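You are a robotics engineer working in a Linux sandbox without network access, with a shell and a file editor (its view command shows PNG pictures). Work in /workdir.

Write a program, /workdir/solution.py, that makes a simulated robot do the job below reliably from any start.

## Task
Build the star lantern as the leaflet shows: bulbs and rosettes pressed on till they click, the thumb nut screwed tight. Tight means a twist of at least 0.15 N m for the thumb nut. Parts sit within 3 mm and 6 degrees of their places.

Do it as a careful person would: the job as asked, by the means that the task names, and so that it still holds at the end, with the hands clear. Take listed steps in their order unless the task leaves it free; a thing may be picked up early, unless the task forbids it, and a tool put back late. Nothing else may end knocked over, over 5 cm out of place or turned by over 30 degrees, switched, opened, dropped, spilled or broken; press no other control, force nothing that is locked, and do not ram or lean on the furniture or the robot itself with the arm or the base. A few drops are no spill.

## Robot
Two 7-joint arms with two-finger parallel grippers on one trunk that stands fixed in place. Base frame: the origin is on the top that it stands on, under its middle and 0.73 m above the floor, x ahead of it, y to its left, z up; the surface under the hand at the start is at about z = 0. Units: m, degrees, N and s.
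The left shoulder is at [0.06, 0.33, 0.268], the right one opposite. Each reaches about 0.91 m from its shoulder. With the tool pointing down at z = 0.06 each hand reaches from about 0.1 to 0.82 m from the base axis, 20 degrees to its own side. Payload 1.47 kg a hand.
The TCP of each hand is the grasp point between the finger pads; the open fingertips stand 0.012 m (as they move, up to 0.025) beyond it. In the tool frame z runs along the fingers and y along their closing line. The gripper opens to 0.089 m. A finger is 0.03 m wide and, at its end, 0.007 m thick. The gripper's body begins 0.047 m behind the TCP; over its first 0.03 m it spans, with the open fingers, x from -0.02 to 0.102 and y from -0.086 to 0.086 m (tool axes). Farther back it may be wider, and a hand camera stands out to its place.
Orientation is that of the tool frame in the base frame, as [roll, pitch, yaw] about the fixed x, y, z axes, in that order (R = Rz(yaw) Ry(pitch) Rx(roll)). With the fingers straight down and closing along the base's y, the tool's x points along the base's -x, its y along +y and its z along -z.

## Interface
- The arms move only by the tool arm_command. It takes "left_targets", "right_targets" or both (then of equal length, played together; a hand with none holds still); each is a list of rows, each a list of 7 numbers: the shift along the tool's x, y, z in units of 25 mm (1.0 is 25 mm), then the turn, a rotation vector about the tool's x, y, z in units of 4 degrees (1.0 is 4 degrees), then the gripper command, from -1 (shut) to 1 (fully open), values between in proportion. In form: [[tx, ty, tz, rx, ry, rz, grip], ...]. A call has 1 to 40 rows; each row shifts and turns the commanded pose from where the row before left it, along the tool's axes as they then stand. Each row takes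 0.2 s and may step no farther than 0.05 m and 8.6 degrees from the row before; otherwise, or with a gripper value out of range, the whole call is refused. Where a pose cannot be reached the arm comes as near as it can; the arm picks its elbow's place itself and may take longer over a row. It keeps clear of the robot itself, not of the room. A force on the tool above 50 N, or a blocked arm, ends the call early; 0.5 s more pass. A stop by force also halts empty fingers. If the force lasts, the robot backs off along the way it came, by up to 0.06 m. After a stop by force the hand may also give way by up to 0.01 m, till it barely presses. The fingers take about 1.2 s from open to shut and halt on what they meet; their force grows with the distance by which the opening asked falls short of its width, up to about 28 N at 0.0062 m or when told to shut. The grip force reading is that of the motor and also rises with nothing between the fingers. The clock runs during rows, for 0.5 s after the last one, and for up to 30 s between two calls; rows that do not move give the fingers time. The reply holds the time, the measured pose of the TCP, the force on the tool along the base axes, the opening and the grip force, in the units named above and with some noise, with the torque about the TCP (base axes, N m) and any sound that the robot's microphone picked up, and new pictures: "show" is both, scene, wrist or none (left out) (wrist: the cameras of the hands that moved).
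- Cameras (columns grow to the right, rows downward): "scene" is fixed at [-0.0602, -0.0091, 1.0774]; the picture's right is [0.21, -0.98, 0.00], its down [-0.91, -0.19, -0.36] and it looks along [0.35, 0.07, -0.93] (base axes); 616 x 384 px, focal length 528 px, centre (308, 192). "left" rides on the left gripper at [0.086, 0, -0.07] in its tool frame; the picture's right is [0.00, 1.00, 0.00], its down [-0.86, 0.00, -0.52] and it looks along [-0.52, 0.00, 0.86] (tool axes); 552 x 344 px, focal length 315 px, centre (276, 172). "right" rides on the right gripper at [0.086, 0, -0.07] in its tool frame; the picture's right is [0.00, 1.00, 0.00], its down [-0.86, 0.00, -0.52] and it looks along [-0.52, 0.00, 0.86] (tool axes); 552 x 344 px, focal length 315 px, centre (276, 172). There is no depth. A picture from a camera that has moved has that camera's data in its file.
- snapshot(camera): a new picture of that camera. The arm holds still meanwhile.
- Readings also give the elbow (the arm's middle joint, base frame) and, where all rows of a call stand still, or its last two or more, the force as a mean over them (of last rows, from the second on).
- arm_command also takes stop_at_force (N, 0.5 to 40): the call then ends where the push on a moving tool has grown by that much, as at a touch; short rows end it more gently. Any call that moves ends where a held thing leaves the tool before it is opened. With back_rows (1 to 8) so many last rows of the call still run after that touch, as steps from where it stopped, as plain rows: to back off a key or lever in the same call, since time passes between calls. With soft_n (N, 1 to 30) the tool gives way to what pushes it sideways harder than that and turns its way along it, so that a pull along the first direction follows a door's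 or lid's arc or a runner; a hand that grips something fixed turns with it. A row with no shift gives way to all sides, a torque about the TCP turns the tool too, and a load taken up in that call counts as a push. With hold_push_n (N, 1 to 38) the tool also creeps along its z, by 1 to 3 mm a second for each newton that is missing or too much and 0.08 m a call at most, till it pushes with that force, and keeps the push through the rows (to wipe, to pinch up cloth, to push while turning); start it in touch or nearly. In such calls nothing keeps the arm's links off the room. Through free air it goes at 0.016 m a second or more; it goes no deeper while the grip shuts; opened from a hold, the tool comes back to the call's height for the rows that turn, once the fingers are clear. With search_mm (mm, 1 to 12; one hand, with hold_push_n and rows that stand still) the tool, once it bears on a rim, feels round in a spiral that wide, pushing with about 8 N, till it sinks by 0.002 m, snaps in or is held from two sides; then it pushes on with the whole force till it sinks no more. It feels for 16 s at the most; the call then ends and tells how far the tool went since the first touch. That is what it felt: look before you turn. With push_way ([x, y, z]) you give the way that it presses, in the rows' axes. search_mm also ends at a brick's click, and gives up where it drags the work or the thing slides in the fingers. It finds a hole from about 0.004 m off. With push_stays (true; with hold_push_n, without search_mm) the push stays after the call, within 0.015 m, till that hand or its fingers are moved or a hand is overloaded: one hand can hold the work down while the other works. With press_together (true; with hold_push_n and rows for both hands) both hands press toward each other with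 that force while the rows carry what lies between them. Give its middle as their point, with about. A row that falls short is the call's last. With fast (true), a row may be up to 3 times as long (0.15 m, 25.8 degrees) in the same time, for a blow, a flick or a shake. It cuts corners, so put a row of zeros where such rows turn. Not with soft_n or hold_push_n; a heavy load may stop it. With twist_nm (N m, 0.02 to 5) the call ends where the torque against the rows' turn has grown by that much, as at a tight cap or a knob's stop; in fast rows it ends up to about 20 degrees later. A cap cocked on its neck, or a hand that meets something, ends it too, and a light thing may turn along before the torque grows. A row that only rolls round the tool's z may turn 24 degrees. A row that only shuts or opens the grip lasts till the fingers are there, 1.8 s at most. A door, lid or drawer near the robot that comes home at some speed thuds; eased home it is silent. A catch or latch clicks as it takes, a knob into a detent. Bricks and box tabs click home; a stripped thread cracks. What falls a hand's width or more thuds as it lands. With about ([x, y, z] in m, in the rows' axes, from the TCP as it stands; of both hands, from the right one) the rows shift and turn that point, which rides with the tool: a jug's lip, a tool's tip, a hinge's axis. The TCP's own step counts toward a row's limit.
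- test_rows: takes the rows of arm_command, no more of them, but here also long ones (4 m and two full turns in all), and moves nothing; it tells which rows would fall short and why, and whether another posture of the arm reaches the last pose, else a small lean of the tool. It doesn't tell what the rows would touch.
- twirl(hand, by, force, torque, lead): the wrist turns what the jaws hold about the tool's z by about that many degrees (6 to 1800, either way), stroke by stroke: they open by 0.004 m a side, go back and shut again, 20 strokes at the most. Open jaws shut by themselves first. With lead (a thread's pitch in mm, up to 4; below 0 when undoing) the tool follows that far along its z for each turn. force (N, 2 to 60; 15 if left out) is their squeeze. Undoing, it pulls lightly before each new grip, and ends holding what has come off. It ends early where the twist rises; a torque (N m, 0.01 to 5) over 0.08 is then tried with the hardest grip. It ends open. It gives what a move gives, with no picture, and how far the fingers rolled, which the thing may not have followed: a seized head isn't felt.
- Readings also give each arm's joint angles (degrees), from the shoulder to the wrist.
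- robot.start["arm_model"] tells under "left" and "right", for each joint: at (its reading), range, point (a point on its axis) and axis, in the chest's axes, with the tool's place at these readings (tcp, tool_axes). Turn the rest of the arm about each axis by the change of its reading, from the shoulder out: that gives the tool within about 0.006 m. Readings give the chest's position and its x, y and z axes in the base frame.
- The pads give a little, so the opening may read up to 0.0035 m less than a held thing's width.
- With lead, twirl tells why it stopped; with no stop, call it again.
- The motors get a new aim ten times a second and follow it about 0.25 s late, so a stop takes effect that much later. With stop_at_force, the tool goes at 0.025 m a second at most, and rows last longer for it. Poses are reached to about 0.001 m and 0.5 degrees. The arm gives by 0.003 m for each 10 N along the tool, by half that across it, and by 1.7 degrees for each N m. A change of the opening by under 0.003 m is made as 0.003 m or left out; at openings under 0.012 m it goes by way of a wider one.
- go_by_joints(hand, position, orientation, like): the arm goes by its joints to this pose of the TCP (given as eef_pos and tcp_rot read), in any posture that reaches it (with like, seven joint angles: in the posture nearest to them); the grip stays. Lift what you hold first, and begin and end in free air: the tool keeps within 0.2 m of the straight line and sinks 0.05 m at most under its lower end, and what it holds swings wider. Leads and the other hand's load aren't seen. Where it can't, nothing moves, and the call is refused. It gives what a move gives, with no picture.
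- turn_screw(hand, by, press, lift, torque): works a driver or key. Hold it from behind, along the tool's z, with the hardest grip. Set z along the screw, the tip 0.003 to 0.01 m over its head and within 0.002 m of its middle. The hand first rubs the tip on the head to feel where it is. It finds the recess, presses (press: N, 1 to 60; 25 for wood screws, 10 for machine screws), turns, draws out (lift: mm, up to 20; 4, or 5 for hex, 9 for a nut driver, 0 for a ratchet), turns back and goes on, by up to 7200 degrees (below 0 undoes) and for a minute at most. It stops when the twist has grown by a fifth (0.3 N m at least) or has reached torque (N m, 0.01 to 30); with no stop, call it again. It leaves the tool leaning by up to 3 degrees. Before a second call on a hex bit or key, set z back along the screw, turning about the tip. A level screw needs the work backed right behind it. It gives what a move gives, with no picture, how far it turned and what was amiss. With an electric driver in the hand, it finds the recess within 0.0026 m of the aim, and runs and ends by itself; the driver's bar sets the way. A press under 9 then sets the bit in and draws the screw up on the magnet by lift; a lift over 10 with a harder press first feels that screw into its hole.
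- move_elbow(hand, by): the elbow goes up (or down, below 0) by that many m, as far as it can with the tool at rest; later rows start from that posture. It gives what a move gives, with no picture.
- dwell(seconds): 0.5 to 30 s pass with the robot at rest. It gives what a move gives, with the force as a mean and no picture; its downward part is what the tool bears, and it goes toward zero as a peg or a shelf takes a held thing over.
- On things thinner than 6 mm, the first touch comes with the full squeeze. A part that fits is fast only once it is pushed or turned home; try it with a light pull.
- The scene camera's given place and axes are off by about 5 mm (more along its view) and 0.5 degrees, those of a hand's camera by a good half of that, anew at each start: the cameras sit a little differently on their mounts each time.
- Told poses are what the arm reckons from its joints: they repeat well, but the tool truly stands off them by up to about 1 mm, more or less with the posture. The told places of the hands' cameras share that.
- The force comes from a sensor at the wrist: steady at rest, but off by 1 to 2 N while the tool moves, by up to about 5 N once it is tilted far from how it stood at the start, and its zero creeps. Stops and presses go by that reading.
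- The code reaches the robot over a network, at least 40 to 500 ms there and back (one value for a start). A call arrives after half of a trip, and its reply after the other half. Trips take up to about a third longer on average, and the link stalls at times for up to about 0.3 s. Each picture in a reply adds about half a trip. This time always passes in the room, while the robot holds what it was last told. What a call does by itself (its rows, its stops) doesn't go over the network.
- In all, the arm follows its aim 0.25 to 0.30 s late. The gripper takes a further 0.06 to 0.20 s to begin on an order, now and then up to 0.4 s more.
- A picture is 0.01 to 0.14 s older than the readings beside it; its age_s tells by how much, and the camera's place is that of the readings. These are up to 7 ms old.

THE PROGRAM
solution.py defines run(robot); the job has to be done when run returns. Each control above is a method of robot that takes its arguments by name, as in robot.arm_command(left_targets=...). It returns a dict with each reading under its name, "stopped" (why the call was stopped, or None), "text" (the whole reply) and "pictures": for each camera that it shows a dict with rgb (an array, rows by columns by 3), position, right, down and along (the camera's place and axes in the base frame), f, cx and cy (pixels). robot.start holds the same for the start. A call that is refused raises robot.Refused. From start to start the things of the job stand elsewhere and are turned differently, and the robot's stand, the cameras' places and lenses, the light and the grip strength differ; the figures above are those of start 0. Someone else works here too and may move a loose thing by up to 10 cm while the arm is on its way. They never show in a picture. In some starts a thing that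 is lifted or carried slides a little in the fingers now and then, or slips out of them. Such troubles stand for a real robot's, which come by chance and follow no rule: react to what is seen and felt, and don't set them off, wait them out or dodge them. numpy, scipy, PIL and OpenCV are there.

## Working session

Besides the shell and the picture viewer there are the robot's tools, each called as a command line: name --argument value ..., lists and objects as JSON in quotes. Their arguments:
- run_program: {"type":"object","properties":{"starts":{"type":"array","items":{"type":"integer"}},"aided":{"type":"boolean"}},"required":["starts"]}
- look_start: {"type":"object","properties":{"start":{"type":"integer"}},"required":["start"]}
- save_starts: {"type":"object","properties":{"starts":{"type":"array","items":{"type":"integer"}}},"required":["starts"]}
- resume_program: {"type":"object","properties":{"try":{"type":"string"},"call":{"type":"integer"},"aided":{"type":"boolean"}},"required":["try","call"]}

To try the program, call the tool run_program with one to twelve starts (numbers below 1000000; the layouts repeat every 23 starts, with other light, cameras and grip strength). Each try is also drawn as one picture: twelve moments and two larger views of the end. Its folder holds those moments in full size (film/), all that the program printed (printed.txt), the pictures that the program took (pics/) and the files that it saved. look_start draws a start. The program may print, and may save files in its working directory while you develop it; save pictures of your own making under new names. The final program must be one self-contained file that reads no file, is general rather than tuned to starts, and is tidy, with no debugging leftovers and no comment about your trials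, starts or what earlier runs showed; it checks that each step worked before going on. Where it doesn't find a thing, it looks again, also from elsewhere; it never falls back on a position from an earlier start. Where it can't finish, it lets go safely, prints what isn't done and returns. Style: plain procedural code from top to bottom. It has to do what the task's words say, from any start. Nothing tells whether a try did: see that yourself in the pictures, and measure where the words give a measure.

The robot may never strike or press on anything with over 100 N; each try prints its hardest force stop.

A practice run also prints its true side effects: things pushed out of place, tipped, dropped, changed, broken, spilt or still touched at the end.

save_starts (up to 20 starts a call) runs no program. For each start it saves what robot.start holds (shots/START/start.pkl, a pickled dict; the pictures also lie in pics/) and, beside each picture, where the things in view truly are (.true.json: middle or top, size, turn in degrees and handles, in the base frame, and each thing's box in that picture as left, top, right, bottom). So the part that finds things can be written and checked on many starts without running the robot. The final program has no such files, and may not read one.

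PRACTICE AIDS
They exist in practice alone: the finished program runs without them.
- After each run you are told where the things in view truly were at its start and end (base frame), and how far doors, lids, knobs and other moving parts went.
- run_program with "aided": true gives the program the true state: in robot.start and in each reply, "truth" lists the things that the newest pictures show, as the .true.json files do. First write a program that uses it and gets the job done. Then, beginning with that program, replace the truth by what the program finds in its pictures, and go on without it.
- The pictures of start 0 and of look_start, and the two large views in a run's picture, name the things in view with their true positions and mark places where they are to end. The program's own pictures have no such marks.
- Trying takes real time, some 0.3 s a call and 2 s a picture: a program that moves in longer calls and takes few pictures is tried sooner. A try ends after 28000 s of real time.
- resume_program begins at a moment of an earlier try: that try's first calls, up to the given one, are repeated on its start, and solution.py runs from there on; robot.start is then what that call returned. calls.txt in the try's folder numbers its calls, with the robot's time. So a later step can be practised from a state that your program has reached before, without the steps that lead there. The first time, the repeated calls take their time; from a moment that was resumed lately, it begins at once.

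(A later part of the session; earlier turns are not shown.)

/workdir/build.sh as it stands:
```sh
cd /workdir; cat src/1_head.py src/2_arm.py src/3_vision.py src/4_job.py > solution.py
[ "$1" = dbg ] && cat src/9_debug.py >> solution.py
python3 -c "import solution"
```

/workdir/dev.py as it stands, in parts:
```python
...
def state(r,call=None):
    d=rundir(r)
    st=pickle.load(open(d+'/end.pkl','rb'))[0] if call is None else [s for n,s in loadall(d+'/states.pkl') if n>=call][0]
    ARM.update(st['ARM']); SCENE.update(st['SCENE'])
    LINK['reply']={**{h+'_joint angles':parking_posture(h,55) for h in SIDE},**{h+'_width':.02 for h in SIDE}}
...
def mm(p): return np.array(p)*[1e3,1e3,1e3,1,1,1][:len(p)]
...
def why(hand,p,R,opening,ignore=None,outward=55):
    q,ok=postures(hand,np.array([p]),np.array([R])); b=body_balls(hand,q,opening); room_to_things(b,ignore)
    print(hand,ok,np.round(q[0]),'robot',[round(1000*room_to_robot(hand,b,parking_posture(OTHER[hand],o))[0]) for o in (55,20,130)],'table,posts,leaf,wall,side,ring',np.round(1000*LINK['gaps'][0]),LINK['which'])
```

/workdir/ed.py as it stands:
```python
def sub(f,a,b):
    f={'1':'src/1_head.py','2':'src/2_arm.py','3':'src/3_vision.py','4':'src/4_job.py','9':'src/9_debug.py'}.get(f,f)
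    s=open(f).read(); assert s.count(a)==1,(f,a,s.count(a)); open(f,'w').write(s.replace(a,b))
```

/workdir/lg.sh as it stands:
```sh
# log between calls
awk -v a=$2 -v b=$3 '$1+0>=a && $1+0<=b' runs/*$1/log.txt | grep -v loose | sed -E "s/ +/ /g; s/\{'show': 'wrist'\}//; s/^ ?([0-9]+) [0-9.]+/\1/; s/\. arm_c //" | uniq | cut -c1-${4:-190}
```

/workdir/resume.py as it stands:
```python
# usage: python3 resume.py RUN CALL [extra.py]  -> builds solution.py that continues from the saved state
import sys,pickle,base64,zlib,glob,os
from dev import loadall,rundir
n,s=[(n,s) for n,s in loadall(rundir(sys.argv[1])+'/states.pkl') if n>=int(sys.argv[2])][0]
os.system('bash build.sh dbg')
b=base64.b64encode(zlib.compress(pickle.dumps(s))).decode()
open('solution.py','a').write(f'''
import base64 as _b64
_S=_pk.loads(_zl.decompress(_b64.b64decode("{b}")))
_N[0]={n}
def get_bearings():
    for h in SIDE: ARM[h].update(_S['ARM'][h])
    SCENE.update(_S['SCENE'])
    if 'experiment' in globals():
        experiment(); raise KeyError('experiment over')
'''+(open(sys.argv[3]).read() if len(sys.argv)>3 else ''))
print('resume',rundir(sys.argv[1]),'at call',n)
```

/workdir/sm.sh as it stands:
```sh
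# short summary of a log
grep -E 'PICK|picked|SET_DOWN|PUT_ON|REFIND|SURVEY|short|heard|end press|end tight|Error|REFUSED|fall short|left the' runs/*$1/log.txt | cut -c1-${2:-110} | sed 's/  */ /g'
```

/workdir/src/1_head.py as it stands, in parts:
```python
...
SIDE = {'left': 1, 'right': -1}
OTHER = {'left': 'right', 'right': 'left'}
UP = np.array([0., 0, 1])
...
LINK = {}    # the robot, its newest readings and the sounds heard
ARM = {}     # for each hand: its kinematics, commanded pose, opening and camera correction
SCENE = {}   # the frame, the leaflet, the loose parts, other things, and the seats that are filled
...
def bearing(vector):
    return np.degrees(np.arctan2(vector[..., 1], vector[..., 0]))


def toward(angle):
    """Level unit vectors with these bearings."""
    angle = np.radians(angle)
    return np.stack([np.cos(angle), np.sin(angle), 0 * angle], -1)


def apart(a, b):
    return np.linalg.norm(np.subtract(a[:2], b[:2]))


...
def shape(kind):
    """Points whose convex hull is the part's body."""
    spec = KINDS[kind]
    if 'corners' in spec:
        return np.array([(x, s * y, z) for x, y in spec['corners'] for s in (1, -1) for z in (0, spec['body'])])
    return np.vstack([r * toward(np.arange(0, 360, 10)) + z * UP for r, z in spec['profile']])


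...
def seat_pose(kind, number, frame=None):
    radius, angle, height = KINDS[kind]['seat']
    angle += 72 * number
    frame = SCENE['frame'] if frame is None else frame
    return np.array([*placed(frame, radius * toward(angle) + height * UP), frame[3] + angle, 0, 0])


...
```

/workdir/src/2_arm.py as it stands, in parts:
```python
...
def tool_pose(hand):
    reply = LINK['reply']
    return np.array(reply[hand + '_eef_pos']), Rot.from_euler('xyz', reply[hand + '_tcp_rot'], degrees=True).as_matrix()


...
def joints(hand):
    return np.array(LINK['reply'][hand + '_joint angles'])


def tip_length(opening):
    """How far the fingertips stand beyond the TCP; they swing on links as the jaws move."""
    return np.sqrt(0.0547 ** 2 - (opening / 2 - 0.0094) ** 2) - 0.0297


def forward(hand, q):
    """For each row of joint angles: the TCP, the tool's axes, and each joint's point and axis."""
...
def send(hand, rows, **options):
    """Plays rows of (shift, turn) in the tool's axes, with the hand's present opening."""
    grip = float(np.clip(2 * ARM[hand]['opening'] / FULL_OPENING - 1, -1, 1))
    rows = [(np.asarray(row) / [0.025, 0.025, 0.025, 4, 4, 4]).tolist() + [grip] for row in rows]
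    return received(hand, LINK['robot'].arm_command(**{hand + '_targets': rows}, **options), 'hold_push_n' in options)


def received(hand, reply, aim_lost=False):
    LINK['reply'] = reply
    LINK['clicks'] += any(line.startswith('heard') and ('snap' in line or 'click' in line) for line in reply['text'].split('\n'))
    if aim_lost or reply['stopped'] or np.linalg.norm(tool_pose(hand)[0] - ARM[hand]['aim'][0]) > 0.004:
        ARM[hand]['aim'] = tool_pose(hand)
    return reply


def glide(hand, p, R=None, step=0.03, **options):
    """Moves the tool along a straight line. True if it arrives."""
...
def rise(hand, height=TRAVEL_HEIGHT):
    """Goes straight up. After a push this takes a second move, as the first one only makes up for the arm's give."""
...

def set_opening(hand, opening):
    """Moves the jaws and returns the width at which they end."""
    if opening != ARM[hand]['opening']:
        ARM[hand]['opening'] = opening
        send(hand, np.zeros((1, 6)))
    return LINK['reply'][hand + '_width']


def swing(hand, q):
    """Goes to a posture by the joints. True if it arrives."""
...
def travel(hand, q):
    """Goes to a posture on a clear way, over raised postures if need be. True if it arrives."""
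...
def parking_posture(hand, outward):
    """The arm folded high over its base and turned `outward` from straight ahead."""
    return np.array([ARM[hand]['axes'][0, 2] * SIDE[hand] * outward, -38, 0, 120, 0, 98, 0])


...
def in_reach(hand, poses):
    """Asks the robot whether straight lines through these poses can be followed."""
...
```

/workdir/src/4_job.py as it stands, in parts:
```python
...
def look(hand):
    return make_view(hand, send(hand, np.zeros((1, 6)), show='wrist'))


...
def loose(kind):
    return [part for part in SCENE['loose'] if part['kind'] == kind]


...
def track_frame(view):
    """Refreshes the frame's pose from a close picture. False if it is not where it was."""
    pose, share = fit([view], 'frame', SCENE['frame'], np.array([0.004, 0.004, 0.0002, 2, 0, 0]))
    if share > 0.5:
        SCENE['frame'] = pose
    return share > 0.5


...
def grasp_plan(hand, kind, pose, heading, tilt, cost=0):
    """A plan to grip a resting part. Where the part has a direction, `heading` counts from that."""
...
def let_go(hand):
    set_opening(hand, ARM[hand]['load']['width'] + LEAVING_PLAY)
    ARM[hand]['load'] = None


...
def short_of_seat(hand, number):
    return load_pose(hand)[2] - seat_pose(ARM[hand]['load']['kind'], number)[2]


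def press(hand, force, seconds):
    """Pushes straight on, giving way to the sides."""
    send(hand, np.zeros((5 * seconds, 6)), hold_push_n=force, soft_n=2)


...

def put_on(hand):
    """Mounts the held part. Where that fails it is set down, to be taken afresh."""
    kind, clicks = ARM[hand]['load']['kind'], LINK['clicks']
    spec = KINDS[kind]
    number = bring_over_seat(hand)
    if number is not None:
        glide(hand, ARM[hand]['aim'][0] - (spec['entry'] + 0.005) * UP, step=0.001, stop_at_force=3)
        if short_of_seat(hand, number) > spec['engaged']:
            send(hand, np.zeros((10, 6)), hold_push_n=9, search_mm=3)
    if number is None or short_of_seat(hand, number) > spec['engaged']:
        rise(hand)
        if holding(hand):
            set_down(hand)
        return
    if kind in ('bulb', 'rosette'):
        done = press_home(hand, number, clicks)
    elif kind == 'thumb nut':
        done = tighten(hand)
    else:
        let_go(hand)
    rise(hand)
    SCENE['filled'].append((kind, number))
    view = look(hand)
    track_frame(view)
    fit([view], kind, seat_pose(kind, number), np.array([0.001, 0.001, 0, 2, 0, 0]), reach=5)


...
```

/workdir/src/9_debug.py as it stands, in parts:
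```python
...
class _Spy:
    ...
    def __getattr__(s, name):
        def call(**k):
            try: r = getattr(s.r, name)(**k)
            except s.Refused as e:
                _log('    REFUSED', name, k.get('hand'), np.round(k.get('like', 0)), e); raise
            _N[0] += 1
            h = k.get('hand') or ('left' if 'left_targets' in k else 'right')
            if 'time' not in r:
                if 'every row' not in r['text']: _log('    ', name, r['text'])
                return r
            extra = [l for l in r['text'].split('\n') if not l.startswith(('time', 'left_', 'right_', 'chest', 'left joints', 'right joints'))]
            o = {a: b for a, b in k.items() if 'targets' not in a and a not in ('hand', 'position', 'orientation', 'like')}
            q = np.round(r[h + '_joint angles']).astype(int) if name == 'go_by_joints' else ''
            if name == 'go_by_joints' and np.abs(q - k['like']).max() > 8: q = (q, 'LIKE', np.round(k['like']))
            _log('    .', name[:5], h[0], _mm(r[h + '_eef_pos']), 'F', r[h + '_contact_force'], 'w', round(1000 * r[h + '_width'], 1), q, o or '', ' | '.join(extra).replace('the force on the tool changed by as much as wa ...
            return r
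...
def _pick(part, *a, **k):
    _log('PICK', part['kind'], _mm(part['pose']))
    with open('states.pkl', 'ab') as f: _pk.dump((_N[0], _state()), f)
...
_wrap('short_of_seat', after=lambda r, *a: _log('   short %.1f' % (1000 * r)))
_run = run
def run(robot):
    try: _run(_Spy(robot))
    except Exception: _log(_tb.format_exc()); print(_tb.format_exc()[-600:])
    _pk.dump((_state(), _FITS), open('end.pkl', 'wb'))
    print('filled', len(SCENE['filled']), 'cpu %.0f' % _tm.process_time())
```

resume_program --try "009_start0" --call 237

```text
start 0: the program ran to its end; ended at 372 s after 4 calls; force stops 0; side effects: star bulb3 is still touched; picture: runs/010_start0/film.png
truly, at the start (base frame, m): lantern frame middle [0.35, 0.098, 0.029], turned -84.0 degrees; star point middle [0.383, -0.225, 0.019], turned 2.0 degrees; star point middle [0.132, -0.033, 0.019], turned -92.0 degrees; star point middle [0.273, -0.361, 0.019], turned -167.0 degrees; star point middle [0.412, -0.071, 0.019], turned 8.0 degrees; star point middle [0.166, -0.156, 0.019], turned -110.0 degrees; centre disc middle [0.398, -0.372, 0.006], turned 48.0 degrees; rosette middle [0.234, 0.292, 0.009], turned -133.0 degrees; plug-in bulb middle [0.216, 0.229, 0.007], turned 48.0 degrees; rosette middle [0.514, 0.468, 0.009], turned -152.0 degrees; plug-in bulb middle [0.126, 0.199, 0.007], turned 57.0 degrees; rosette middle [0.38, 0.469, 0.009], turned -144.0 degrees; plug-in bulb middle [0.429, 0.358, 0.007], turned 37.0 degrees; rosette middle [0.088, 0.13, 0.009], turned -43.0 degrees; plug-in bulb middle [0.39, 0.319, 0.007], turned -23.0 degrees; rosette middle [0.438, 0.268, 0.009], turned -88.0 degrees
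truly, at the end (base frame, m): lantern frame middle [0.345, 0.1, 0.029], turned -83.0 degrees; star point middle [0.383, -0.225, 0.019], turned 2.0 degrees; star point middle [0.132, -0.033, 0.019], turned -92.0 degrees; star point middle [0.273, -0.361, 0.019], turned -167.0 degrees; star point middle [0.412, -0.071, 0.019], turned 8.0 degrees; star point middle [0.166, -0.156, 0.019], turned -110.0 degrees; centre disc middle [0.398, -0.372, 0.006], turned 48.0 degrees; plug-in bulb middle [0.245, -0.214, 0.007], turned -151.0 degrees; rosette middle [0.234, 0.292, 0.009], turned -133.0 degrees; plug-in bulb middle [0.345, 0.146, 0.02], turned -120.0 degrees; rosette middle [0.514, 0.468, 0.009], turned -152.0 degrees; plug-in bulb middle [0.126, 0.199, 0.007], turned 57.0 degrees; rosette middle [0.38, 0.469, 0.009], turned -144.0 degrees; plug-in bulb middle [0.468, -0.161, 0.116], turned -57.0 degrees; rosette middle [0.088, 0.13, 0.009], turned -43.0 degrees; plug-in bulb middle [0.257, -0.199, 0.009], turned 52.0 degrees
Traceback (most recent call last):
  File "solution.py", line 1224, in run
    try: _run(_Spy(robot))
         ~~~~^^^^^^^^^^^^^
  File "solution.py", line 1160, in run
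    build()
    ~~~~~^^
  File "solution.py", line 1136, in build
    get_bearings()
    ~~~~~~~~~~~~^^
  File "solution.py", line 1236, in get_bearings
    experiment(); raise KeyError('experiment over')
                  ^^^^^^^^^^^^^^^^^^^^^^^^^^^^^^^^^
KeyError: 'experiment over'

filled 1 cpu 0
```

```bash
cd /workdir && bash lg.sh 010_start0 1 999
```

```text
227 room [array([16.7]), array([67.7])] [ 62.9 42.1 5.7 72.3 17. 71.1 -108.9] [-19.1 -38.1 -0.7 120.1 -0.2 97.9 0.3]
228 . go_by r [ 304.5 -433.7 408.4] F [0.1, -0.6, -0.2] w 20.9 [-20 -38 -2 120 -1 98 1] 
228 True
228 room [array([15.2]), array([80.1])] [ 62.9 42.1 5.7 72.4 17. 71. -108.9] [-20.4 -38.1 -1.7 120.1 -0.8 97.9 1.2]
229 . go_by l [ 274. -271.7 139.9] F [-0.2, -0.1, -0.5] w 14.0 [ 60 42 5 73 17 71 -109] 
229 True
229 room [array([43.5]), array([98.6])] [ 60.3 41.9 5.1 72.7 17.4 70.9 -109.1] [-20.3 -38.1 -1.7 120.1 -0.9 97.9 1.3]
230 . go_by r [ 212. -547.9 409.2] F [-0.1, -0.7, 0.0] w 20.9 [-55 -38 0 120 0 98 0] 
230 True
231 . go_by l [ 466.1 -162.5 140.8] F [-0.1, -0.1, -0.3] w 14.0 [ 39 42 7 73 16 71 -108] 
231 True
231 room [array([216.9]), array([137.8])] [ 39.1 42. 7.2 72.6 15.8 70.9 -108.3] [-54.9 -38.2 -0.2 120.1 0. 98. -0.2]
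231 Traceback (most recent call last):
```

```bash
cd /workdir && cat > t11.py <<'E'
from t14 import *
for r,c,xy in (('009_start0',119,(.383,.322)),('009_start0',161,(.42,.353)),('009_start10',122,(.232,.414))):
    state(r,c)
    part=min(loose('bulb'),key=lambda p:apart(p['pose'],xy))
    print([(p['kind'][:3],np.round(mm(p['pose'])[[0,1,3]]).astype(int).tolist()) for p in SCENE['loose'] if apart(p['pose'],xy)<.1],np.round(1000*np.array(SCENE['others'])).tolist())
    for h in SIDE:
        pl=grasp_plan(h,'bulb',part['pose'],0,0); why(h,*pl['poses'][-1],pl['opening'],part)
E
python3 t11.py; bash lg.sh 009_start10 181 196
```

```text
[('bul', [383, 322, 336]), ('ros', [437, 270, 0]), ('bul', [421, 355, 24])] [[281.0, 521.0, 34.0], [154.0, 602.0, 29.0], [174.0, 514.0, 38.0]]
left [ True] [  3.   3.  -0. 152.  -3.  28. -18.] robot [163, 163, 163] table,posts,leaf,wall,side,ring [ 38.  16.  -1. 187. 172.  70.] [19]
right [False] [60. 79.  2. 23.  2. 77. 84.] robot [91, 118, 96] table,posts,leaf,wall,side,ring [ 38.  17.   0. 189. 217.  68.] [19]
[('ros', [438, 268, 0]), ('bul', [422, 354, 24])] [[276.0, 516.0, 35.0], [154.0, 602.0, 29.0], [174.0, 514.0, 38.0]]
left [ True] [ -5.   9.   0. 144.   2.  31.  17.] robot [191, 191, 191] table,posts,leaf,wall,side,ring [ 38.  46.   0. 134. 145. 135.] [46]
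right [False] [60. 85.  2. 13.  1. 81. 37.] robot [93, 120, 102] table,posts,leaf,wall,side,ring [ 36.   5. -11. 172. 218.  76.] [19]
[('bul', [232, 414, 348]), ('ros', [166, 366, 0])] [[270.0, 578.0, 25.0]]
left [False] [-21. -23.  -1. 176.  -5.  28. -29.] robot [47, 47, 47] table,posts,leaf,wall,side,ring [ 51.  37. 209. 384.  48. 247.] [46]
right [False] [74. 84.  3. 14.  1. 79. 86.] robot [-50, -20, -33] table,posts,leaf,wall,side,ring [ 37.  37. 205. 411.  90. 174.] [26]
181 r [405.7 20.3 47.7] F [-0.2, 0.0, -0.5] w 14.1 
182 r [405.6 20.3 47.7] F [-0.1, 0.0, -0.4] w 14.1 
183 r [405.7 19. 47.5] F [0.0, -0.1, -0.3] w 14.1 
184 r [405.7 19.1 47.6] F [0.0, -0.2, -0.3] w 14.1 
185 r [405.7 19.9 40.4] F [-0.2, -0.1, 0.0] w 14.1 {'stop_at_force': 3} stopped in row 11 (right hand): touch
185 short 1.0
185 PRESS_HOME right 0 0
186 r [405.9 19.8 40.1] F [-1.5, -1.5, 20.2] w 14.1 {'hold_push_n': 20, 'soft_n': 2} 
187 r [406.4 19.8 36.3] F [-1.8, -1.8, 39.8] w 13.7 {'hold_push_n': 38, 'soft_n': 2} 
188 r [405.8 19.1 36.3] F [0.0, -0.1, -0.4] w 20.7 
189 r [398. 11.5 58.2] F [-0.2, -0.3, -0.3] w 20.7 
190 r [398.1 11.3 83.8] F [-0.2, -0.1, -0.3] w 20.7 
191 r [398.1 11.4 83.6] F [-0.2, -0.1, -0.3] w 0.0 
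192 r [406.4 18.7 54.5] F [-0.2, -0.2, 0.6] w 0.0 {'stop_at_force': 3} stopped in row 12 (right hand): touch
193 r [407.2 25.2 44.4] F [1.6, 2.6, 37.3] w 0.0 {'hold_push_n': 38, 'soft_n': 2} heard: snap
193 end press_home True
194 r [399.6 16.2 115.4] F [-0.3, -0.3, -0.2] w 0.0 
195 r [400. 16.1 139.6] F [-0.2, -0.3, -0.3] w 0.0 
196 r [399.9 16.1 139.3] F [-0.3, -0.1, -0.1] w 0.0  
196 view 39 right
196 fit frame [39] [359.7 14.8 0.1 356.2 0. 0. ] moved [ 1.7 -5.4 -0. -2.8 0. 0. ] share 0.08
196 fit bulb [39] [406. 19.4 11.1 358.9 0. 0. ] moved [0. 0. 0. 0. 0. 0.] share 0.00
196 end put_on None
196 PICK bulb [488. 170.2 7. 96. 90. 0. ]
196 ranked 40 -> 27 [('r', 0.33, 0, 0)]
```

```bash
cd /workdir && python3 - <<'E'
from ed import sub
sub('2','''    rest = np.linalg.norm(centres[:, 6:, None] - fixed, axis=3) - sizes - radii[6:, None]
''','''    rest = np.linalg.norm(centres[:, :, None] - fixed, axis=3) - sizes - radii[:, None]
''')
sub('2','''        if travel(OTHER[hand], plan['parked']) and travel(hand, plan['q']) and in_reach(hand, plan['poses']):
''','''        parked = travel(OTHER[hand], plan['parked']) or (travel(hand, parking_posture(hand, 0)) and travel(OTHER[hand], plan['parked']))
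        if parked and travel(hand, plan['q']) and in_reach(hand, plan['poses']):
''')
sub('2',"bother = crowding[1:] + [[0], [0.2], [0.3]]","bother = crowding[1:] + [[0.1 * i + 0.2 * (np.abs(parked - joints(OTHER[hand])).max() > 5)] for i, parked in enumerate(parkings)]")
sub('2',"    if np.abs(q - now).max() < 2:\n","    if np.abs(q - now).max() < 10 and np.ptp(forward(hand, [now, q])[0], axis=0).max() < 0.003:\n")
sub('2',", **options), 'hold_push_n' in options)",", **options))")
sub('2','''    """Goes straight up. After a push this takes a second move, as the first one only makes up for the arm's give."""
    for _ in range(2):
        p = ARM[hand]['aim'][0]
        if p[2] < height - 0.005:
            glide(hand, np.r_[p[:2], height], step=0.015)
            ARM[hand]['aim'] = tool_pose(hand)
''','''    p = ARM[hand]['aim'][0]
    return p[2] > height - 0.002 or glide(hand, np.r_[p[:2], height], step=0.015)
''')
sub('2','''    received(hand, reply, aim_lost=True)
    return np.linalg''','''    ARM[hand]['aim'] = p[0], R[0]
    received(hand, reply)
    return np.linalg''')
sub('2',"def received(hand, reply, aim_lost=False):","def received(hand, reply):")
sub('2',"if aim_lost or reply","if reply")
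sub('2','''def swing(hand, q):
    """Goes to a posture by the joints. True if it arrives."""
    p, R, _, _ = forward(hand, q)
    orientation = Rot.from_matrix(R[0]).as_euler('xyz', degrees=True)
    try:
        reply = LINK['robot'].go_by_joints(hand=hand, position=p[0].tolist(), orientation=orientation.tolist(), like=q.tolist())
    except LINK['robot'].Refused:
        return False
    ARM[hand]['aim'] = p[0], R[0]
    received(hand, reply)
    return np.linalg.norm(tool_pose(hand)[0] - p[0]) < 0.01
''','''def swing(hand, q, pose=None):
    """Goes to a posture by the joints. True if it arrives."""
    p, R = pose or [value[0] for value in forward(hand, q)[:2]]
    orientation = Rot.from_matrix(R).as_euler('xyz', degrees=True)
    try:
        reply = LINK['robot'].go_by_joints(hand=hand, position=p.tolist(), orientation=orientation.tolist(), like=q.tolist())
    except LINK['robot'].Refused:
        return False
    ARM[hand]['aim'] = p, R
    received(hand, reply)
    return np.linalg.norm(tool_pose(hand)[0] - p) < 0.01


def relax(hand):
    """After a push the commanded pose lies far from the tool; this puts it where the tool is."""
    swing(hand, joints(hand), tool_pose(hand))
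''')
sub('4','''def press(hand, force, seconds):
    """Pushes straight on, giving way to the sides."""
    send(hand, np.zeros((5 * seconds, 6)), hold_push_n=force, soft_n=2)
''','''def press(hand, force, seconds, **options):
    """Pushes along the fingers; unless told otherwise the tool gives way to the sides."""
    send(hand, np.zeros((5 * seconds, 6)), hold_push_n=force, **(options or dict(soft_n=2)))
    relax(hand)
''')
sub('4',"send(hand, np.zeros((10, 6)), hold_push_n=9, search_mm=3)","press(hand, 9, 2, search_mm=3)")
sub('4','''    for force in (20, 38):
        if LINK['clicks'] == clicks:
            press(hand, force, 3)
    let_go(hand)
    if LINK['clicks'] == clicks:
        top = seat_pose(kind, number)[:3] + (shape(kind)[:, 2].max() + tip_length(0)) * UP
        rise(hand, top[2] + 0.03)
        set_opening(hand, 0)
''','''    if LINK['clicks'] == clicks:
        press(hand, 30, 4)
    let_go(hand)
    if LINK['clicks'] == clicks:
        rise(hand, 0.085)
        set_opening(hand, 0)
        track_frame(look(hand))
        top = seat_pose(kind, number)[:3] + (shape(kind)[:, 2].max() + tip_length(0)) * UP
        glide(hand, top + 0.008 * UP)
''')
sub('4',"torque=0.05, lead=1.25), True)","torque=0.05, lead=1.25))\n        relax(hand)")
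E
python3 resume.py 009_start10 165
```

```text
resume runs/009_start10 at call 165
```

resume_program --try "009_start10" --call 165

```text
start 10: the program ran to its end; ended at 2406 s after 1248 calls; force stops 1, the hardest at 338 N; side effects: none; picture: runs/011_start10/film.png
truly, at the start (base frame, m): lantern frame middle [0.367, 0.02, 0.029], turned -91.0 degrees; star point middle [0.273, -0.336, 0.019], turned -43.0 degrees; star point middle [0.129, -0.082, 0.019], turned -110.0 degrees; star point middle [0.365, -0.401, 0.019], turned 86.0 degrees; star point middle [0.322, -0.177, 0.019], turned 106.0 degrees; star point middle [0.471, -0.398, 0.019], turned -161.0 degrees; centre disc middle [0.068, -0.236, 0.006], turned -161.0 degrees; plug-in bulb middle [0.113, 0.055, 0.007], turned 136.0 degrees; rosette middle [0.18, 0.172, 0.009], turned -86.0 degrees; plug-in bulb middle [0.439, 0.165, 0.007], turned -97.0 degrees; rosette middle [0.087, 0.171, 0.009], turned -162.0 degrees; plug-in bulb middle [0.242, 0.412, 0.007], turned -24.0 degrees; plug-in bulb middle [0.485, 0.18, 0.007], turned 103.0 degrees; rosette middle [0.34, 0.404, 0.009], turned 133.0 degrees; plug-in bulb middle [0.211, 0.047, 0.007], turned -175.0 degrees; rosette middle [0.495, 0.318, 0.009], turned -130.0 degrees
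truly, at the end (base frame, m): lantern frame middle [0.156, 0.131, 0.04], turned -107.0 degrees; star point middle [0.273, -0.336, 0.019], turned -43.0 degrees; star point middle [0.129, -0.082, 0.019], turned -110.0 degrees; star point middle [0.365, -0.401, 0.019], turned 86.0 degrees; star point middle [0.322, -0.177, 0.019], turned 106.0 degrees; centre disc middle [0.068, -0.236, 0.006], turned -161.0 degrees; rosette middle [0.134, 0.186, 0.009], turned -77.0 degrees; plug-in bulb middle [0.436, -0.166, 0.009], turned 88.0 degrees; rosette middle [0.08, 0.169, 0.009], turned -168.0 degrees; plug-in bulb middle [0.469, -0.198, 0.007], turned 150.0 degrees; plug-in bulb middle [0.33, -0.01, 0.009], turned -172.0 degrees; rosette middle [0.34, 0.404, 0.009], turned 133.0 degrees; plug-in bulb middle [0.193, 0.12, 0.029], turned -78.0 degrees; rosette middle [0.495, 0.318, 0.009], turned -130.0 degrees; thumb nut middle [0.173, -0.209, 0.012], turned -99.0 degrees; lantern leaflet middle [0.626, 0.054, 0.133], turned -92.0 degrees
Traceback (most recent call last):
  File "solution.py", line 1230, in run
    try: _run(_Spy(robot))
         ~~~~^^^^^^^^^^^^^
  File "solution.py", line 1166, in run
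    build()
    ~~~~~^^
  File "solution.py", line 1154, in build
    raise RuntimeError('a %s will not go on' % kind)
RuntimeError: a bulb will not go on

filled 1 cpu 192
```

```bash
cd /workdir && bash sm.sh 011_start10 | tr '\n' ';'
```

```text
 165 304.6 PICK bulb [291.2 212.3 0. 0. 0. 0. ]; 175 323.9 picked right [ 0.2 -0. 27.7]; 175 323.9 PUT_ON right; 182 335.3 short 1.1; 182 335.3 short 1.1; 191 350.6 . arm_c r [404.3 19.5 53. ] F [-0.6, -0.1, 37.5] w 0.0 {'hold_push_n': 38, 'soft_n': 2} hea; 192 356.9 end press_home True; 194 360.3 PICK bulb [486.9 170. 7. 96. 90. 0. ]; 204 378.2 picked right [-17.8 -0. 22.2]; 204 378.2 SET_DOWN right; 211 394.9 PICK bulb [375. 290. 0. 120. 0. 0.]; 222 414.2 picked right [-0.3 -0. 27.8]; 222 414.2 PUT_ON right; 225 418.7 REFIND_FRAME; 231 426.6 REFIND_FRAME; 237 434.3 REFIND_FRAME; 243 442.1 REFIND_FRAME; 246 445.7 SET_DOWN right; 252 460.7 PICK bulb [330. -10. 0. 270. 0. 0.]; 261 475.5 picked right [-0.1 -0. 27.5]; 261 475.5 PUT_ON right; 264 480.6 REFIND_FRAME; 270 488.6 REFIND_FRAME; 276 496.6 REFIND_FRAME; 282 504.5 REFIND_FRAME; 285 508.2 SET_DOWN right; 291 523.0 PICK bulb [330. -10. 0. 0. 0. 0.]; 300 538.2 picked right [ 0.2 0. 27.6]; 300 538.2 PUT_ON right; 303 543.4 REFIND_FRAME; 309 551.3 REFIND_FRAME; 315 559.0 SET_DOWN right; 321 576.1 PICK bulb [270. -40. 0. 330. 0. 0.]; 330 591.6 picked right [ 0.3 -0. 27.9]; 330 591.6 PUT_ON right; 333 595.2 REFIND_FRAME; 339 603.0 REFIND_FRAME; 345 610.7 REFIND_FRAME; 351 618.5 REFIND_FRAME; 354 622.1 SET_DOWN right; 360 638.7 PICK bulb [330. -10. 0. 30. 0. 0.]; 369 653.7 picked right [-0.1 0. 26.9]; 369 653.7 PUT_ON right; 372 657.3 REFIND_FRAME; 378 665.9 REFIND_FRAME; 384 674.5 REFIND_FRAME; 390 683.0 REFIND_FRAME; 393 687.5 SET_DOWN right; 399 702.3 PICK bulb [330. -10. 0.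 0. 0. 0.]; 408 717.3 picked right [ 0.3 0. 27.6]; 408 717.3 PUT_ON right; 411 721.8 REFIND_FRAME; 417 730.3 REFIND_FRAME; 423 738.0 REFIND_FRAME; 429 745.6 REFIND_FRAME; 432 749.2 SET_DOWN right; 438 763.8 PICK bulb [330. -10. 0. 0. 0. 0.]; 447 778.8 picked right [ 0.3 0. 27.7]; 447 778.8 PUT_ON right; 450 784.0 REFIND_FRAME; 456 791.9 REFIND_FRAME; 462 799.7 REFIND_FRAME; 468 807.4 REFIND_FRAME; 471 811.0 SET_DOWN right; 477 825.6 PICK bulb [330. -10. 0. 0. 0. 0.]; 486 841.0 picked right [-0.3 0. 28.8]; 486 841.0 PUT_ON right; 489 844.8 REFIND_FRAME; 495 852.5 REFIND_FRAME; 501 860.3 REFIND_FRAME; 507 868.2 REFIND_FRAME; 510 871.9 SET_DOWN right; 516 886.2 PICK bulb [330. -10. 0. 0. 0. 0.]; 525 901.3 picked right [ 0.5 -0. 27.7]; 525 901.3 PUT_ON right; 528 906.5 REFIND_FRAME; 534 914.2 REFIND_FRAME; 540 921.9 REFIND_FRAME; 546 929.7 REFIND_FRAME; 549 933.5 SET_DOWN right; 555 948.3 PICK bulb [330. -10. 0. 0. 0. 0.]; 564 963.2 picked right [-0.2 -0. 27.5]; 564 963.2 PUT_ON right; 567 968.4 REFIND_FRAME; 573 977.0 REFIND_FRAME; 579 986.5 REFIND_FRAME; 585 995.0 REFIND_FRAME; 588 998.7 SET_DOWN right; 594 1013.5 PICK bulb [330. -10. 0. 0. 0. 0.]; 603 1028.4 picked right [-0.2 0. 28.3]; 603 1028.4 PUT_ON right; 606 1033.7 REFIND_FRAME; 612 1041.5 REFIND_FRAME; 618 1049.4 REFIND_FRAME; 624 1057.2 REFIND_FRAME; 627 1061.0 SET_DOWN right; 633 1075.3 PICK bulb [330. -10. 0. 0. 0. 0.]; 642 1090.2 picked right [ 0.3 0. 27.7]; 642 1090.2 PUT_ON right; 645 1093.8 REFIND_FRAME; 651 1101.7 SET_DOWN right; 657 1117.4 PICK bulb [270. -40. 0. 330. 0. 0.]; 666 1132.8 picked right [ 0.3 0. 29. ]; 666 1132.8 PUT_ON right; 669 1136.4 SET_DOWN right; 675 1151.8 PICK bulb [270. -40. 0. 0. 0. 0.]; 684 1166.8 picked right [-0.2 -0. 28.3]; 684 1166.8 PUT_ON right; 687 1171.8 REFIND_FRAME; 693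 1179.8 REFIND_FRAME; 699 1187.7 REFIND_FRAME; 705 1195.7 REFIND_FRAME; 708 1199.6 SET_DOWN right; 714 1214.2 PICK bulb [270. -40. 0. 0. 0. 0.]; 723 1229.3 picked right [ 1. -0. 27.7]; 723 1229.3 PUT_ON right; 726 1234.3 REFIND_FRAME; 732 1242.1 REFIND_FRAME; 738 1249.9 REFIND_FRAME; 744 1257.7 REFIND_FRAME; 747 1261.5 SET_DOWN right; 753 1276.1 PICK bulb [330. -10. 0. 30. 0. 0.]; 762 1291.1 picked right [ 0.4 0. 28.8]; 762 1291.1 PUT_ON right; 765 1294.8 SET_DOWN right; 771 1308.8 PICK bulb [330. -10. 0. 330. 0. 0.]; 780 1323.6 picked right [-0.3 -0. 29.1]; 780 1323.6 PUT_ON right; 783 1327.3 REFIND_FRAME; 789 1335.4 REFIND_FRAME; 795 1343.4 REFIND_FRAME; 801 1351.3 REFIND_FRAME; 804 1355.0 SET_DOWN right; 810 1370.1 PICK bulb [270. -40. 0. 0. 0. 0.]; 819 1385.3 picked right [-0.2 -0. 27.8]; 819 1385.3 PUT_ON right; 822 1388.8 SET_DOWN right; 828 1403.3 PICK bulb [270. -40. 0. 330. 0. 0.]; 837 1418.6 picked right [ 0.7 -0. 28.1]; 837 1418.6 PUT_ON right; 840 1422.3 REFIND_FRAME; 846 1430.2 REFIND_FRAME; 852 1438.2 SET_DOWN right; 858 1454.0 PICK bulb [270. -40. 0. 0. 0. 0.]; 867 1469.0 picked right [ 0.7 0. 27.7]; 867 1469.0 PUT_ON right; 870 1472.7 REFIND_FRAME; 876 1480.5 REFIND_FRAME; 882 1488.4 SET_DOWN right; 888 1502.7 PICK bulb [270. -40. 0. 0. 0. 0.]; 897 1517.6 picked right [-0.1 0. 28.1]; 897 1517.6 PUT_ON right; 903 1528.6 SET_DOWN right; 909 1543.9 PICK bulb [285. -25. 0. 0. 0. 0.]; 918 1558.7 picked right [ 0.3 0. 27.5]; 918 1558.7 PUT_ON right; 921 1562.3 REFIND_FRAME; 927 1570.2 REFIND_FRAME; 933 1579.6 SET_DOWN right; 939 1595.5 PICK bulb [270. -40. 0. 0. 0. 0.]; 948 1610.7 picked right [-0.1 -0. 27.6]; 948 1610.7 PUT_ON right; 951 1615.7 SET_DOWN right; 957 1631.5 PICK bulb [270. -40. 0. 330. 0. 0.]; 966 1646.5 picked right [ 0.1 -0. 27. ]; 966 1646.5 PUT_ON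 right; 969 1651.6 REFIND_FRAME; 975 1659.8 REFIND_FRAME; 981 1667.8 SET_DOWN right; 987 1682.2 PICK bulb [270. -40. 0. 30. 0. 0.]; 996 1697.0 picked right [ 0.5 -0. 27.2]; 996 1697.0 PUT_ON right; 999 1702.1 REFIND_FRAME;1005 1710.0 REFIND_FRAME;1011 1717.9 SET_DOWN right;1017 1734.0 PICK bulb [270. -40. 0. 0. 0. 0.];1026 1749.8 picked right [ 1.4 0. 27.7];1026 1749.8 PUT_ON right;1029 1754.9 REFIND_FRAME;1035 1762.8 SET_DOWN right;1041 1776.9 PICK bulb [270. -40. 0. 0. 0. 0.];1050 1791.9 picked right [ 0.1 0. 27.5];1050 1791.9 PUT_ON right;1053 1796.9 REFIND_FRAME;1059 1806.5 REFIND_FRAME;1065 1815.2 SET_DOWN right;1071 1829.5 PICK bulb [270. -40. 0. 0. 0. 0.];1080 1844.8 picked right [ 0.3 0. 27.7];1080 1844.8 PUT_ON right;1083 1849.8 REFIND_FRAME;1089 1857.8 SET_DOWN right;1095 1873.7 PICK bulb [270. -40. 0. 0. 0. 0.];1104 1889.0 picked right [-0.6 -0. 28.5];1104 1889.0 PUT_ON right;1110 1898.3 SET_DOWN right;1116 1912.3 PICK bulb [285. -25. 0. 0. 0. 0.];1125 1927.4 picked right [ 0.8 -0. 28.1];1125 1927.4 PUT_ON right;1128 1930.8 SET_DOWN right;1134 1946.6 PICK bulb [330. -10. 0. 30. 0. 0.];1143 1962.3 picked right [ 0. 0. 28.8];1143 1962.3 PUT_ON right;1146 1966.7 REFIND_FRAME;1152 1975.4 REFIND_FRAME;1158 1983.3 REFIND_FRAME;1164 1991.1 REFIND_FRAME;1167 1994.7 SET_DOWN right;1173 2010.1 PICK bulb [330. -10. 0. 30. 0. 0.];1182 2025.2 picked right [-0. -0. 27.9];1182 2025.2 PUT_ON right;1185 2030.3 REFIND_FRAME;1191 2038.5 SET_DOWN right;1197 2055.4 PICK bulb [270. -40. 0. 30. 0. 0.];1206 2070.3 picked right [ 0.5 0. 27.6];1206 2070.3 PUT_ON right;1209 2075.4 REFIND_FRAME;1215 2083.3 REFIND_FRAME;1221 2091.1 REFIND_FRAME;1227 2098.7 REFIND_FRAME;1230 2102.4 SET_DOWN right;1236 2116.8 PICK bulb [330. -10. 0. 330. 0. 0.];1245 2131.6 picked right [ 0.8 -0. 28.5];1245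 2131.6 PUT_ON right;1248 2135.2 REFIND_FRAME;1254 2143.1 REFIND_FRAME;1260 2150.8 REFIND_FRAME;1266 2158.7 REFIND_FRAME;1269 2162.3 SET_DOWN right;1275 2176.8 PICK bulb [330. -10. 0. 0. 0. 0.];1284 2191.7 picked right [-0.6 0. 28. ];1284 2191.7 PUT_ON right;1287 2197.2 REFIND_FRAME;1293 2205.2 SET_DOWN right;1299 2220.8 PICK bulb [270. -40. 0. 330. 0. 0.];1308 2235.9 picked right [ 1.5 -0. 28.2];1308 2235.9 PUT_ON right;1311 2240.9 REFIND_FRAME;1317 2248.6 REFIND_FRAME;1323 2256.4 REFIND_FRAME;1329 2264.2 SET_DOWN right;1335 2280.2 PICK bulb [270. -40. 0. 0. 0. 0.];1344 2295.5 picked right [ 0.8 0. 27.4];1344 2295.5 PUT_ON right;1347 2300.5 REFIND_FRAME;1353 2308.3 REFIND_FRAME;1359 2316.0 REFIND_FRAME;1365 2323.8 REFIND_FRAME;1368 2327.5 SET_DOWN right;1374 2342.4 PICK bulb [330. -10. 0. 30. 0. 0.];1383 2357.3 picked right [ 0.2 0. 28.3];1383 2357.3 PUT_ON right;1386 2361.1 REFIND_FRAME;1392 2370.4 REFIND_FRAME;1398 2378.5 REFIND_FRAME;1404 2386.2 REFIND_FRAME;1407 2390.8 SET_DOWN right; raise RuntimeError('a %s will not go on' % kind);RuntimeError: a bulb will not go on;
```

```bash
cd /workdir && bash lg.sh 011_start10 182 194 330; cat > sm.sh <<'E'
# short summary of a log
grep -E 'PICK|picked|SET_DOWN|PUT_ON|REFIND|SURVEY|short|heard|end press|end tight|Error:|REFUSED|fall short|left the|stopped' runs/*$1/log.txt | grep -v ': touch$' | sed -E 's/ +/ /g; s/^ ?([0-9]+) [0-9.]+ /\1 /; s/^([0-9]+) PICK (...)[a-z ]* \[ ?(-?[0-9]+)[.0-9]* (-?[0-9]+).*/| \1 \2(\3,\4)/; s/^[0-9]+ picked None.*/FAIL/; s/^[0-9]+ picked (.).*/\1/; s/^[0-9]+ SET_DOWN.*/down/; s/^[0-9]+ PUT_ON.*/on/; s/^[0-9]+ short /s/; s/^([0-9]+) .*(stopped.*)/\1 \2/; s/.*heard: //; s/^[0-9]+ end [a-z_]* //; s/^[0-9]+ REFIND.*/REFIND/; s/^[0-9]+ SURVEY_VIEWS/SURVEY/' | uniq | cut -c1-140 | tr '\n' ' ' | cut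 -c1-${2:-2200}; echo
E
```

```text
182 r [406.4 19.5 40.1] F [0.1, -0.2, 0.1] w 14.1 {'stop_at_force': 3} stopped in row 9 (right hand): touch
182 short 1.1
182 PRESS_HOME right 0 0
183 r [408. 19.7 36.3] F [0.0, -1.1, 29.2] w 14.1 {'hold_push_n': 30, 'soft_n': 2} 
184 . go_by r [408. 19.4 36.5] F [-0.3, -0.4, 0.5] w 14.1 [ 43 22 2 123 -2 35 -142] 
185 r [407.9 19.6 36.4] F [-0.1, -0.3, 0.2] w 20.7 
186 r [407.8 20. 85.4] F [0.0, -0.1, -0.5] w 20.7 
187 r [407.8 20. 85.1] F [-0.1, -0.1, -0.4] w 0.0 
188 r [407.9 20. 85.1] F [-0.1, -0.2, -0.4] w 0.0  
188 view 5 right
188 fit frame [5] [356.5 21.5 0.1 358. 0. 0. ] moved [-1.6 1.4 -0.2 -1. 0. 0. ] share 1.00
189 r [404.1 19.9 61.6] F [-0.3, -0.2, -0.4] w 0.0 
190 r [404.6 20. 54.8] F [0.0, -0.1, 0.2] w 0.0 {'stop_at_force': 3} stopped in row 4 (right hand): touch
191 r [404.3 19.5 53. ] F [-0.6, -0.1, 37.5] w 0.0 {'hold_push_n': 38, 'soft_n': 2} heard: snap
192 . go_by r [403.7 17.2 52.1] F [-0.5, -1.5, -0.6] w 0.0 [ 40 19 5 125 0 35 -143] stops so far: 1, the hardest at 338 N | stopped (right hand): the force on the tool passed its limit at 338 N (the readings are from after the stop); the commanded pose is now the measured one
192 end press_home True
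193 r [402.8 19.8 141.5] F [-0.3, -0.2, -0.4] w 0.0 stops so far: 1, the hardest at 338 N
194 r [402.9 19.8 141.1] F [-0.3, -0.2, -0.4] w 0.0  stops so far: 1, the hardest at 338 N
194 view 6 right
194 fit frame [6] [356.5 21.5 0.1 358. 0. 0. ] moved [0. 0. 0. 0. 0. 0.] share 0.00
194 fit bulb [6] [404.5 19.8 11.1 358. 0. 0. ] moved [0. 0. 0. 0. 0. 0.] share 0.00
194 end put_on None
194 PICK bulb [486.9 170. 7. 96. 90. 0. ]
194 ranked 40 -> 27 [('r', 0.31, 0, 0)]
```

```bash
cd /workdir
python3 - <<'E'
from ed import sub
sub('2','''def swing(hand, q, pose=None):
    """Goes to a posture by the joints. True if it arrives."""
    p, R = pose or [value[0] for value in forward(hand, q)[:2]]
''','''def swing(hand, q):
    """Goes to a posture by the joints, in free air. True if it arrives."""
    (p,), (R,), _, _ = forward(hand, q)
''')
sub('2','''def relax(hand):
    """After a push the commanded pose lies far from the tool; this puts it where the tool is."""
    swing(hand, joints(hand), tool_pose(hand))


''','')
sub('2','''def set_opening(hand, opening):''','''def felt(hand):
    return np.array(LINK['reply'][hand + '_contact_force'])


def push(hand, force):
    """One step towards bearing down with this force and with none sideways. A loaded arm gives outward as well as upward."""
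    p, now = ARM[hand]['aim'][0], felt(hand)
    give = 0.00042 * (UP + 0.45 * toward(bearing(p - ARM[hand]['points'][0])))
    glide(hand, p + (now[2] - force) * give + 0.00022 * now * [1, 1, 0], step=0.003)


def ease_off(hand):
    """Takes all load off the tool."""
    for _ in range(8):
        if np.linalg.norm(felt(hand)) > 2:
            push(hand, -np.sign(felt(hand)[2]))
    ARM[hand]['aim'] = tool_pose(hand)


def set_opening(hand, opening):''')
sub('2','''    if reply['stopped'] or np.linalg.norm(tool_pose(hand)[0] - ARM[hand]['aim'][0]) > 0.004:
''','''    if reply['stopped'] or np.linalg.norm(tool_pose(hand)[0] - ARM[hand]['aim'][0]) > 0.004 + 0.001 * np.linalg.norm(felt(hand)):
''')
s=open('src/4_job.py').read()
s=s[:s.index('def press(hand')]+'''def press_till_click(hand, clicks, lowest):
    """Bears down ever harder until the part clicks or the tool sinks to `lowest`."""
    for _ in range(10):
        if LINK['clicks'] == clicks and felt(hand)[2] < 40 and tool_pose(hand)[0][2] > lowest:
            push(hand, min(felt(hand)[2] + 9, 44))
    ease_off(hand)


def press_home(hand, number, clicks):
    """Presses the held part till it clicks; if it slides in the grip, the shut fingertips press on its top."""
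    kind = ARM[hand]['load']['kind']
    press_till_click(hand, clicks, tool_pose(hand)[0][2] - short_of_seat(hand, number) - 0.0015)
    let_go(hand)
    if LINK['clicks'] == clicks:
        rise(hand, 0.085)
        set_opening(hand, 0)
        track_frame(look(hand))
        top = seat_pose(kind, number)[:3] + (shape(kind)[:, 2].max() + tip_length(0)) * UP
        glide(hand, top + 0.008 * UP)
        glide(hand, top - 0.002 * UP, step=0.002, stop_at_force=3)
        press_till_click(hand, clicks, top[2] - 0.002)
    return LINK['clicks'] > clicks


def tighten(hand):
    raise KeyError('at the nut')


'''+s[s.index('def put_on('):]
s=s.replace("            press(hand, 9, 2, search_mm=3)\n","            send(hand, np.zeros((10, 6)), hold_push_n=9, search_mm=3)\n            ease_off(hand)\n")
open('src/4_job.py','w').write(s)
sub('9',"""            _N[0] += 1\n""","""            _N[0] += 1\n            if r.get('time', 0) > 2200: raise KeyError('too long')\n""")
sub('9',"""_run = run\n""","""_CNT = []\ndef _many(*a):\n    _CNT.append(1)\n    if len(_CNT) > 8: raise KeyError('too many refinds')\n_wrap('refind_frame', _many)\n_wrap('tighten', lambda *a: _pick(dict(kind='TIGHTEN', pose=np.zeros(6))))\n_run = run\n""")
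sub('9',"print(_tb.format_exc()[-600:])","print(_tb.format_exc()[-130:])")
E
bash build.sh dbg
```

```text
(no output)
```

run_program --starts '[0,10,2]'

```text
start 0: the program ran to its end; ended at 1396 s after 901 calls; force stops 1, the hardest at 70 N; side effects: none; picture: runs/012_start0/film.png
truly, at the start (base frame, m): lantern frame middle [0.35, 0.098, 0.029], turned -84.0 degrees; star point middle [0.383, -0.225, 0.019], turned 2.0 degrees; star point middle [0.132, -0.033, 0.019], turned -92.0 degrees; star point middle [0.273, -0.361, 0.019], turned -167.0 degrees; star point middle [0.412, -0.071, 0.019], turned 8.0 degrees; star point middle [0.166, -0.156, 0.019], turned -110.0 degrees; centre disc middle [0.398, -0.372, 0.006], turned 48.0 degrees; rosette middle [0.234, 0.292, 0.009], turned -133.0 degrees; plug-in bulb middle [0.216, 0.229, 0.007], turned 48.0 degrees; rosette middle [0.514, 0.468, 0.009], turned -152.0 degrees; plug-in bulb middle [0.126, 0.199, 0.007], turned 57.0 degrees; rosette middle [0.38, 0.469, 0.009], turned -144.0 degrees; plug-in bulb middle [0.429, 0.358, 0.007], turned 37.0 degrees; rosette middle [0.088, 0.13, 0.009], turned -43.0 degrees; plug-in bulb middle [0.39, 0.319, 0.007], turned -23.0 degrees; rosette middle [0.438, 0.268, 0.009], turned -88.0 degrees
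truly, at the end (base frame, m): lantern frame middle [0.371, 0.112, 0.029], turned -77.0 degrees; star point middle [0.383, -0.225, 0.019], turned 2.0 degrees; star point middle [0.132, -0.033, 0.019], turned -92.0 degrees; star point middle [0.273, -0.361, 0.019], turned -167.0 degrees; star point middle [0.412, -0.071, 0.019], turned 8.0 degrees; star point middle [0.225, -0.137, 0.019], turned -114.0 degrees; centre disc middle [0.398, -0.372, 0.006], turned 48.0 degrees; plug-in bulb middle [0.225, -0.025, 0.009], turned 135.0 degrees; rosette middle [0.234, 0.292, 0.009], turned -133.0 degrees; plug-in bulb middle [0.388, 0.069, 0.02], turned 127.0 degrees; rosette middle [0.514, 0.468, 0.009], turned -152.0 degrees; plug-in bulb middle [0.294, 0.109, 0.008], turned -97.0 degrees; plug-in bulb middle [0.409, 0.121, 0.02], turned 91.0 degrees; rosette middle [0.088, 0.13, 0.009], turned -43.0 degrees; plug-in bulb middle [0.39, 0.319, 0.007], turned -23.0 degrees; rosette middle [0.438, 0.268, 0.009], turned -88.0 degrees
 File "solution.py", line 1166, in build
    raise RuntimeError('a %s will not go on' % kind)
RuntimeError: a bulb will not go on

filled 3 cpu 103

start 10: the program ran to its end; ended at 2202 s after 1175 calls; force stops 0; side effects: none; picture: runs/012_start10/film.png
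truly, at the start (base frame, m): lantern frame middle [0.367, 0.02, 0.029], turned -91.0 degrees; star point middle [0.273, -0.336, 0.019], turned -43.0 degrees; star point middle [0.129, -0.082, 0.019], turned -110.0 degrees; star point middle [0.365, -0.401, 0.019], turned 86.0 degrees; star point middle [0.322, -0.177, 0.019], turned 106.0 degrees; star point middle [0.471, -0.398, 0.019], turned -161.0 degrees; centre disc middle [0.068, -0.236, 0.006], turned -161.0 degrees; plug-in bulb middle [0.113, 0.055, 0.007], turned 136.0 degrees; rosette middle [0.18, 0.172, 0.009], turned -86.0 degrees; plug-in bulb middle [0.439, 0.165, 0.007], turned -97.0 degrees; rosette middle [0.087, 0.171, 0.009], turned -162.0 degrees; plug-in bulb middle [0.242, 0.412, 0.007], turned -24.0 degrees; plug-in bulb middle [0.485, 0.18, 0.007], turned 103.0 degrees; rosette middle [0.34, 0.404, 0.009], turned 133.0 degrees; plug-in bulb middle [0.211, 0.047, 0.007], turned -175.0 degrees; rosette middle [0.495, 0.318, 0.009], turned -130.0 degrees
truly, at the end (base frame, m): lantern frame middle [0.372, 0.026, 0.029], turned -92.0 degrees; star point middle [0.423, 0.023, 0.025], turned -2.0 degrees; star point middle [0.314, -0.008, 0.025], turned -146.0 degrees; star point middle [0.383, 0.081, 0.025], turned 70.0 degrees; star point middle [0.316, 0.062, 0.025], turned 142.0 degrees; star point middle [0.379, -0.032, 0.025], turned -74.0 degrees; centre disc middle [0.068, -0.236, 0.006], turned -161.0 degrees; rosette middle [0.432, -0.028, 0.015], turned -115.0 degrees; rosette middle [0.275, 0.029, 0.015], turned -149.0 degrees; rosette middle [0.416, 0.224, 0.018], turned -180.0 degrees; rosette middle [0.339, 0.11, 0.015], turned 15.0 degrees; rosette middle [0.436,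 0.075, 0.015], turned 160.0 degrees; thumb nut middle [0.173, -0.209, 0.012], turned -99.0 degrees; lower pole middle [0.36, 0.576, 0.042], turned -92.0 degrees; collar middle [0.27, 0.58, 0.007], turned -92.0 degrees; slotted hub middle [0.277, 0.484, 0.011], turned -92.0 degrees
get('time', 0) > 2200: raise KeyError('too long')
                                ^^^^^^^^^^^^^^^^^^^^^^^^^^
KeyError: 'too long'

filled 14 cpu 98

start 2: the program ran to its end; ended at 1149 s after 652 calls; force stops 0; side effects: none; picture: runs/012_start2/film.png
truly, at the start (base frame, m): lantern frame middle [0.386, -0.013, 0.029], turned -88.0 degrees; star point middle [0.584, -0.306, 0.019], turned 13.0 degrees; star point middle [0.327, -0.412, 0.019], turned 41.0 degrees; star point middle [0.148, -0.208, 0.019], turned -105.0 degrees; star point middle [0.404, -0.223, 0.019], turned -1.0 degrees; star point middle [0.19, -0.08, 0.019], turned -171.0 degrees; centre disc middle [0.284, -0.273, 0.006], turned -130.0 degrees; plug-in bulb middle [0.224, 0.202, 0.007], turned -86.0 degrees; rosette middle [0.33, 0.287, 0.009], turned -147.0 degrees; rosette middle [0.181, 0.047, 0.009], turned -45.0 degrees; plug-in bulb middle [0.34, 0.341, 0.007], turned -43.0 degrees; rosette middle [0.158, 0.153, 0.009], turned 158.0 degrees; plug-in bulb middle [0.165, -0.022, 0.007], turned 31.0 degrees; rosette middle [0.43, 0.267, 0.009], turned 150.0 degrees; plug-in bulb middle [0.276, 0.262, 0.007], turned -130.0 degrees; rosette middle [0.4, 0.183, 0.009], turned 152.0 degrees
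truly, at the end (base frame, m): lantern frame middle [0.39, -0.015, 0.029], turned -93.0 degrees; star point middle [0.584, -0.306, 0.019], turned 13.0 degrees; star point middle [0.327, -0.412, 0.019], turned 41.0 degrees; star point middle [0.404, -0.223, 0.019], turned -1.0 degrees; rosette middle [0.33, 0.287, 0.009], turned -147.0 degrees; plug-in bulb middle [0.123, 0.261, 0.007], turned 178.0 degrees; plug-in bulb middle [0.429, -0.017, 0.02], turned 102.0 degrees; rosette middle [0.43, 0.267, 0.009], turned 150.0 degrees; rosette middle [0.4, 0.183, 0.009], turned 152.0 degrees; thumb nut middle [0.479, -0.465, 0.012], turned 160.0 degrees; slotted hub middle [0.254, 0.423, 0.011], turned -88.0 degrees; hub cover middle [0.354, 0.426, 0.004], turned -88.0 degrees; collar middle [0.241, 0.518, 0.007], turned -88.0 degrees; lower pole middle [0.331, 0.52, 0.042], turned -88.0 degrees; upper pole middle [0.421, 0.523, 0.063], turned -88.0 degrees; stand foot middle [0.347, 0.671, 0.021], turned -88.0 degrees
 File "solution.py", line 1166, in build
    raise RuntimeError('a %s will not go on' % kind)
RuntimeError: a bulb will not go on

filled 4 cpu 69
```

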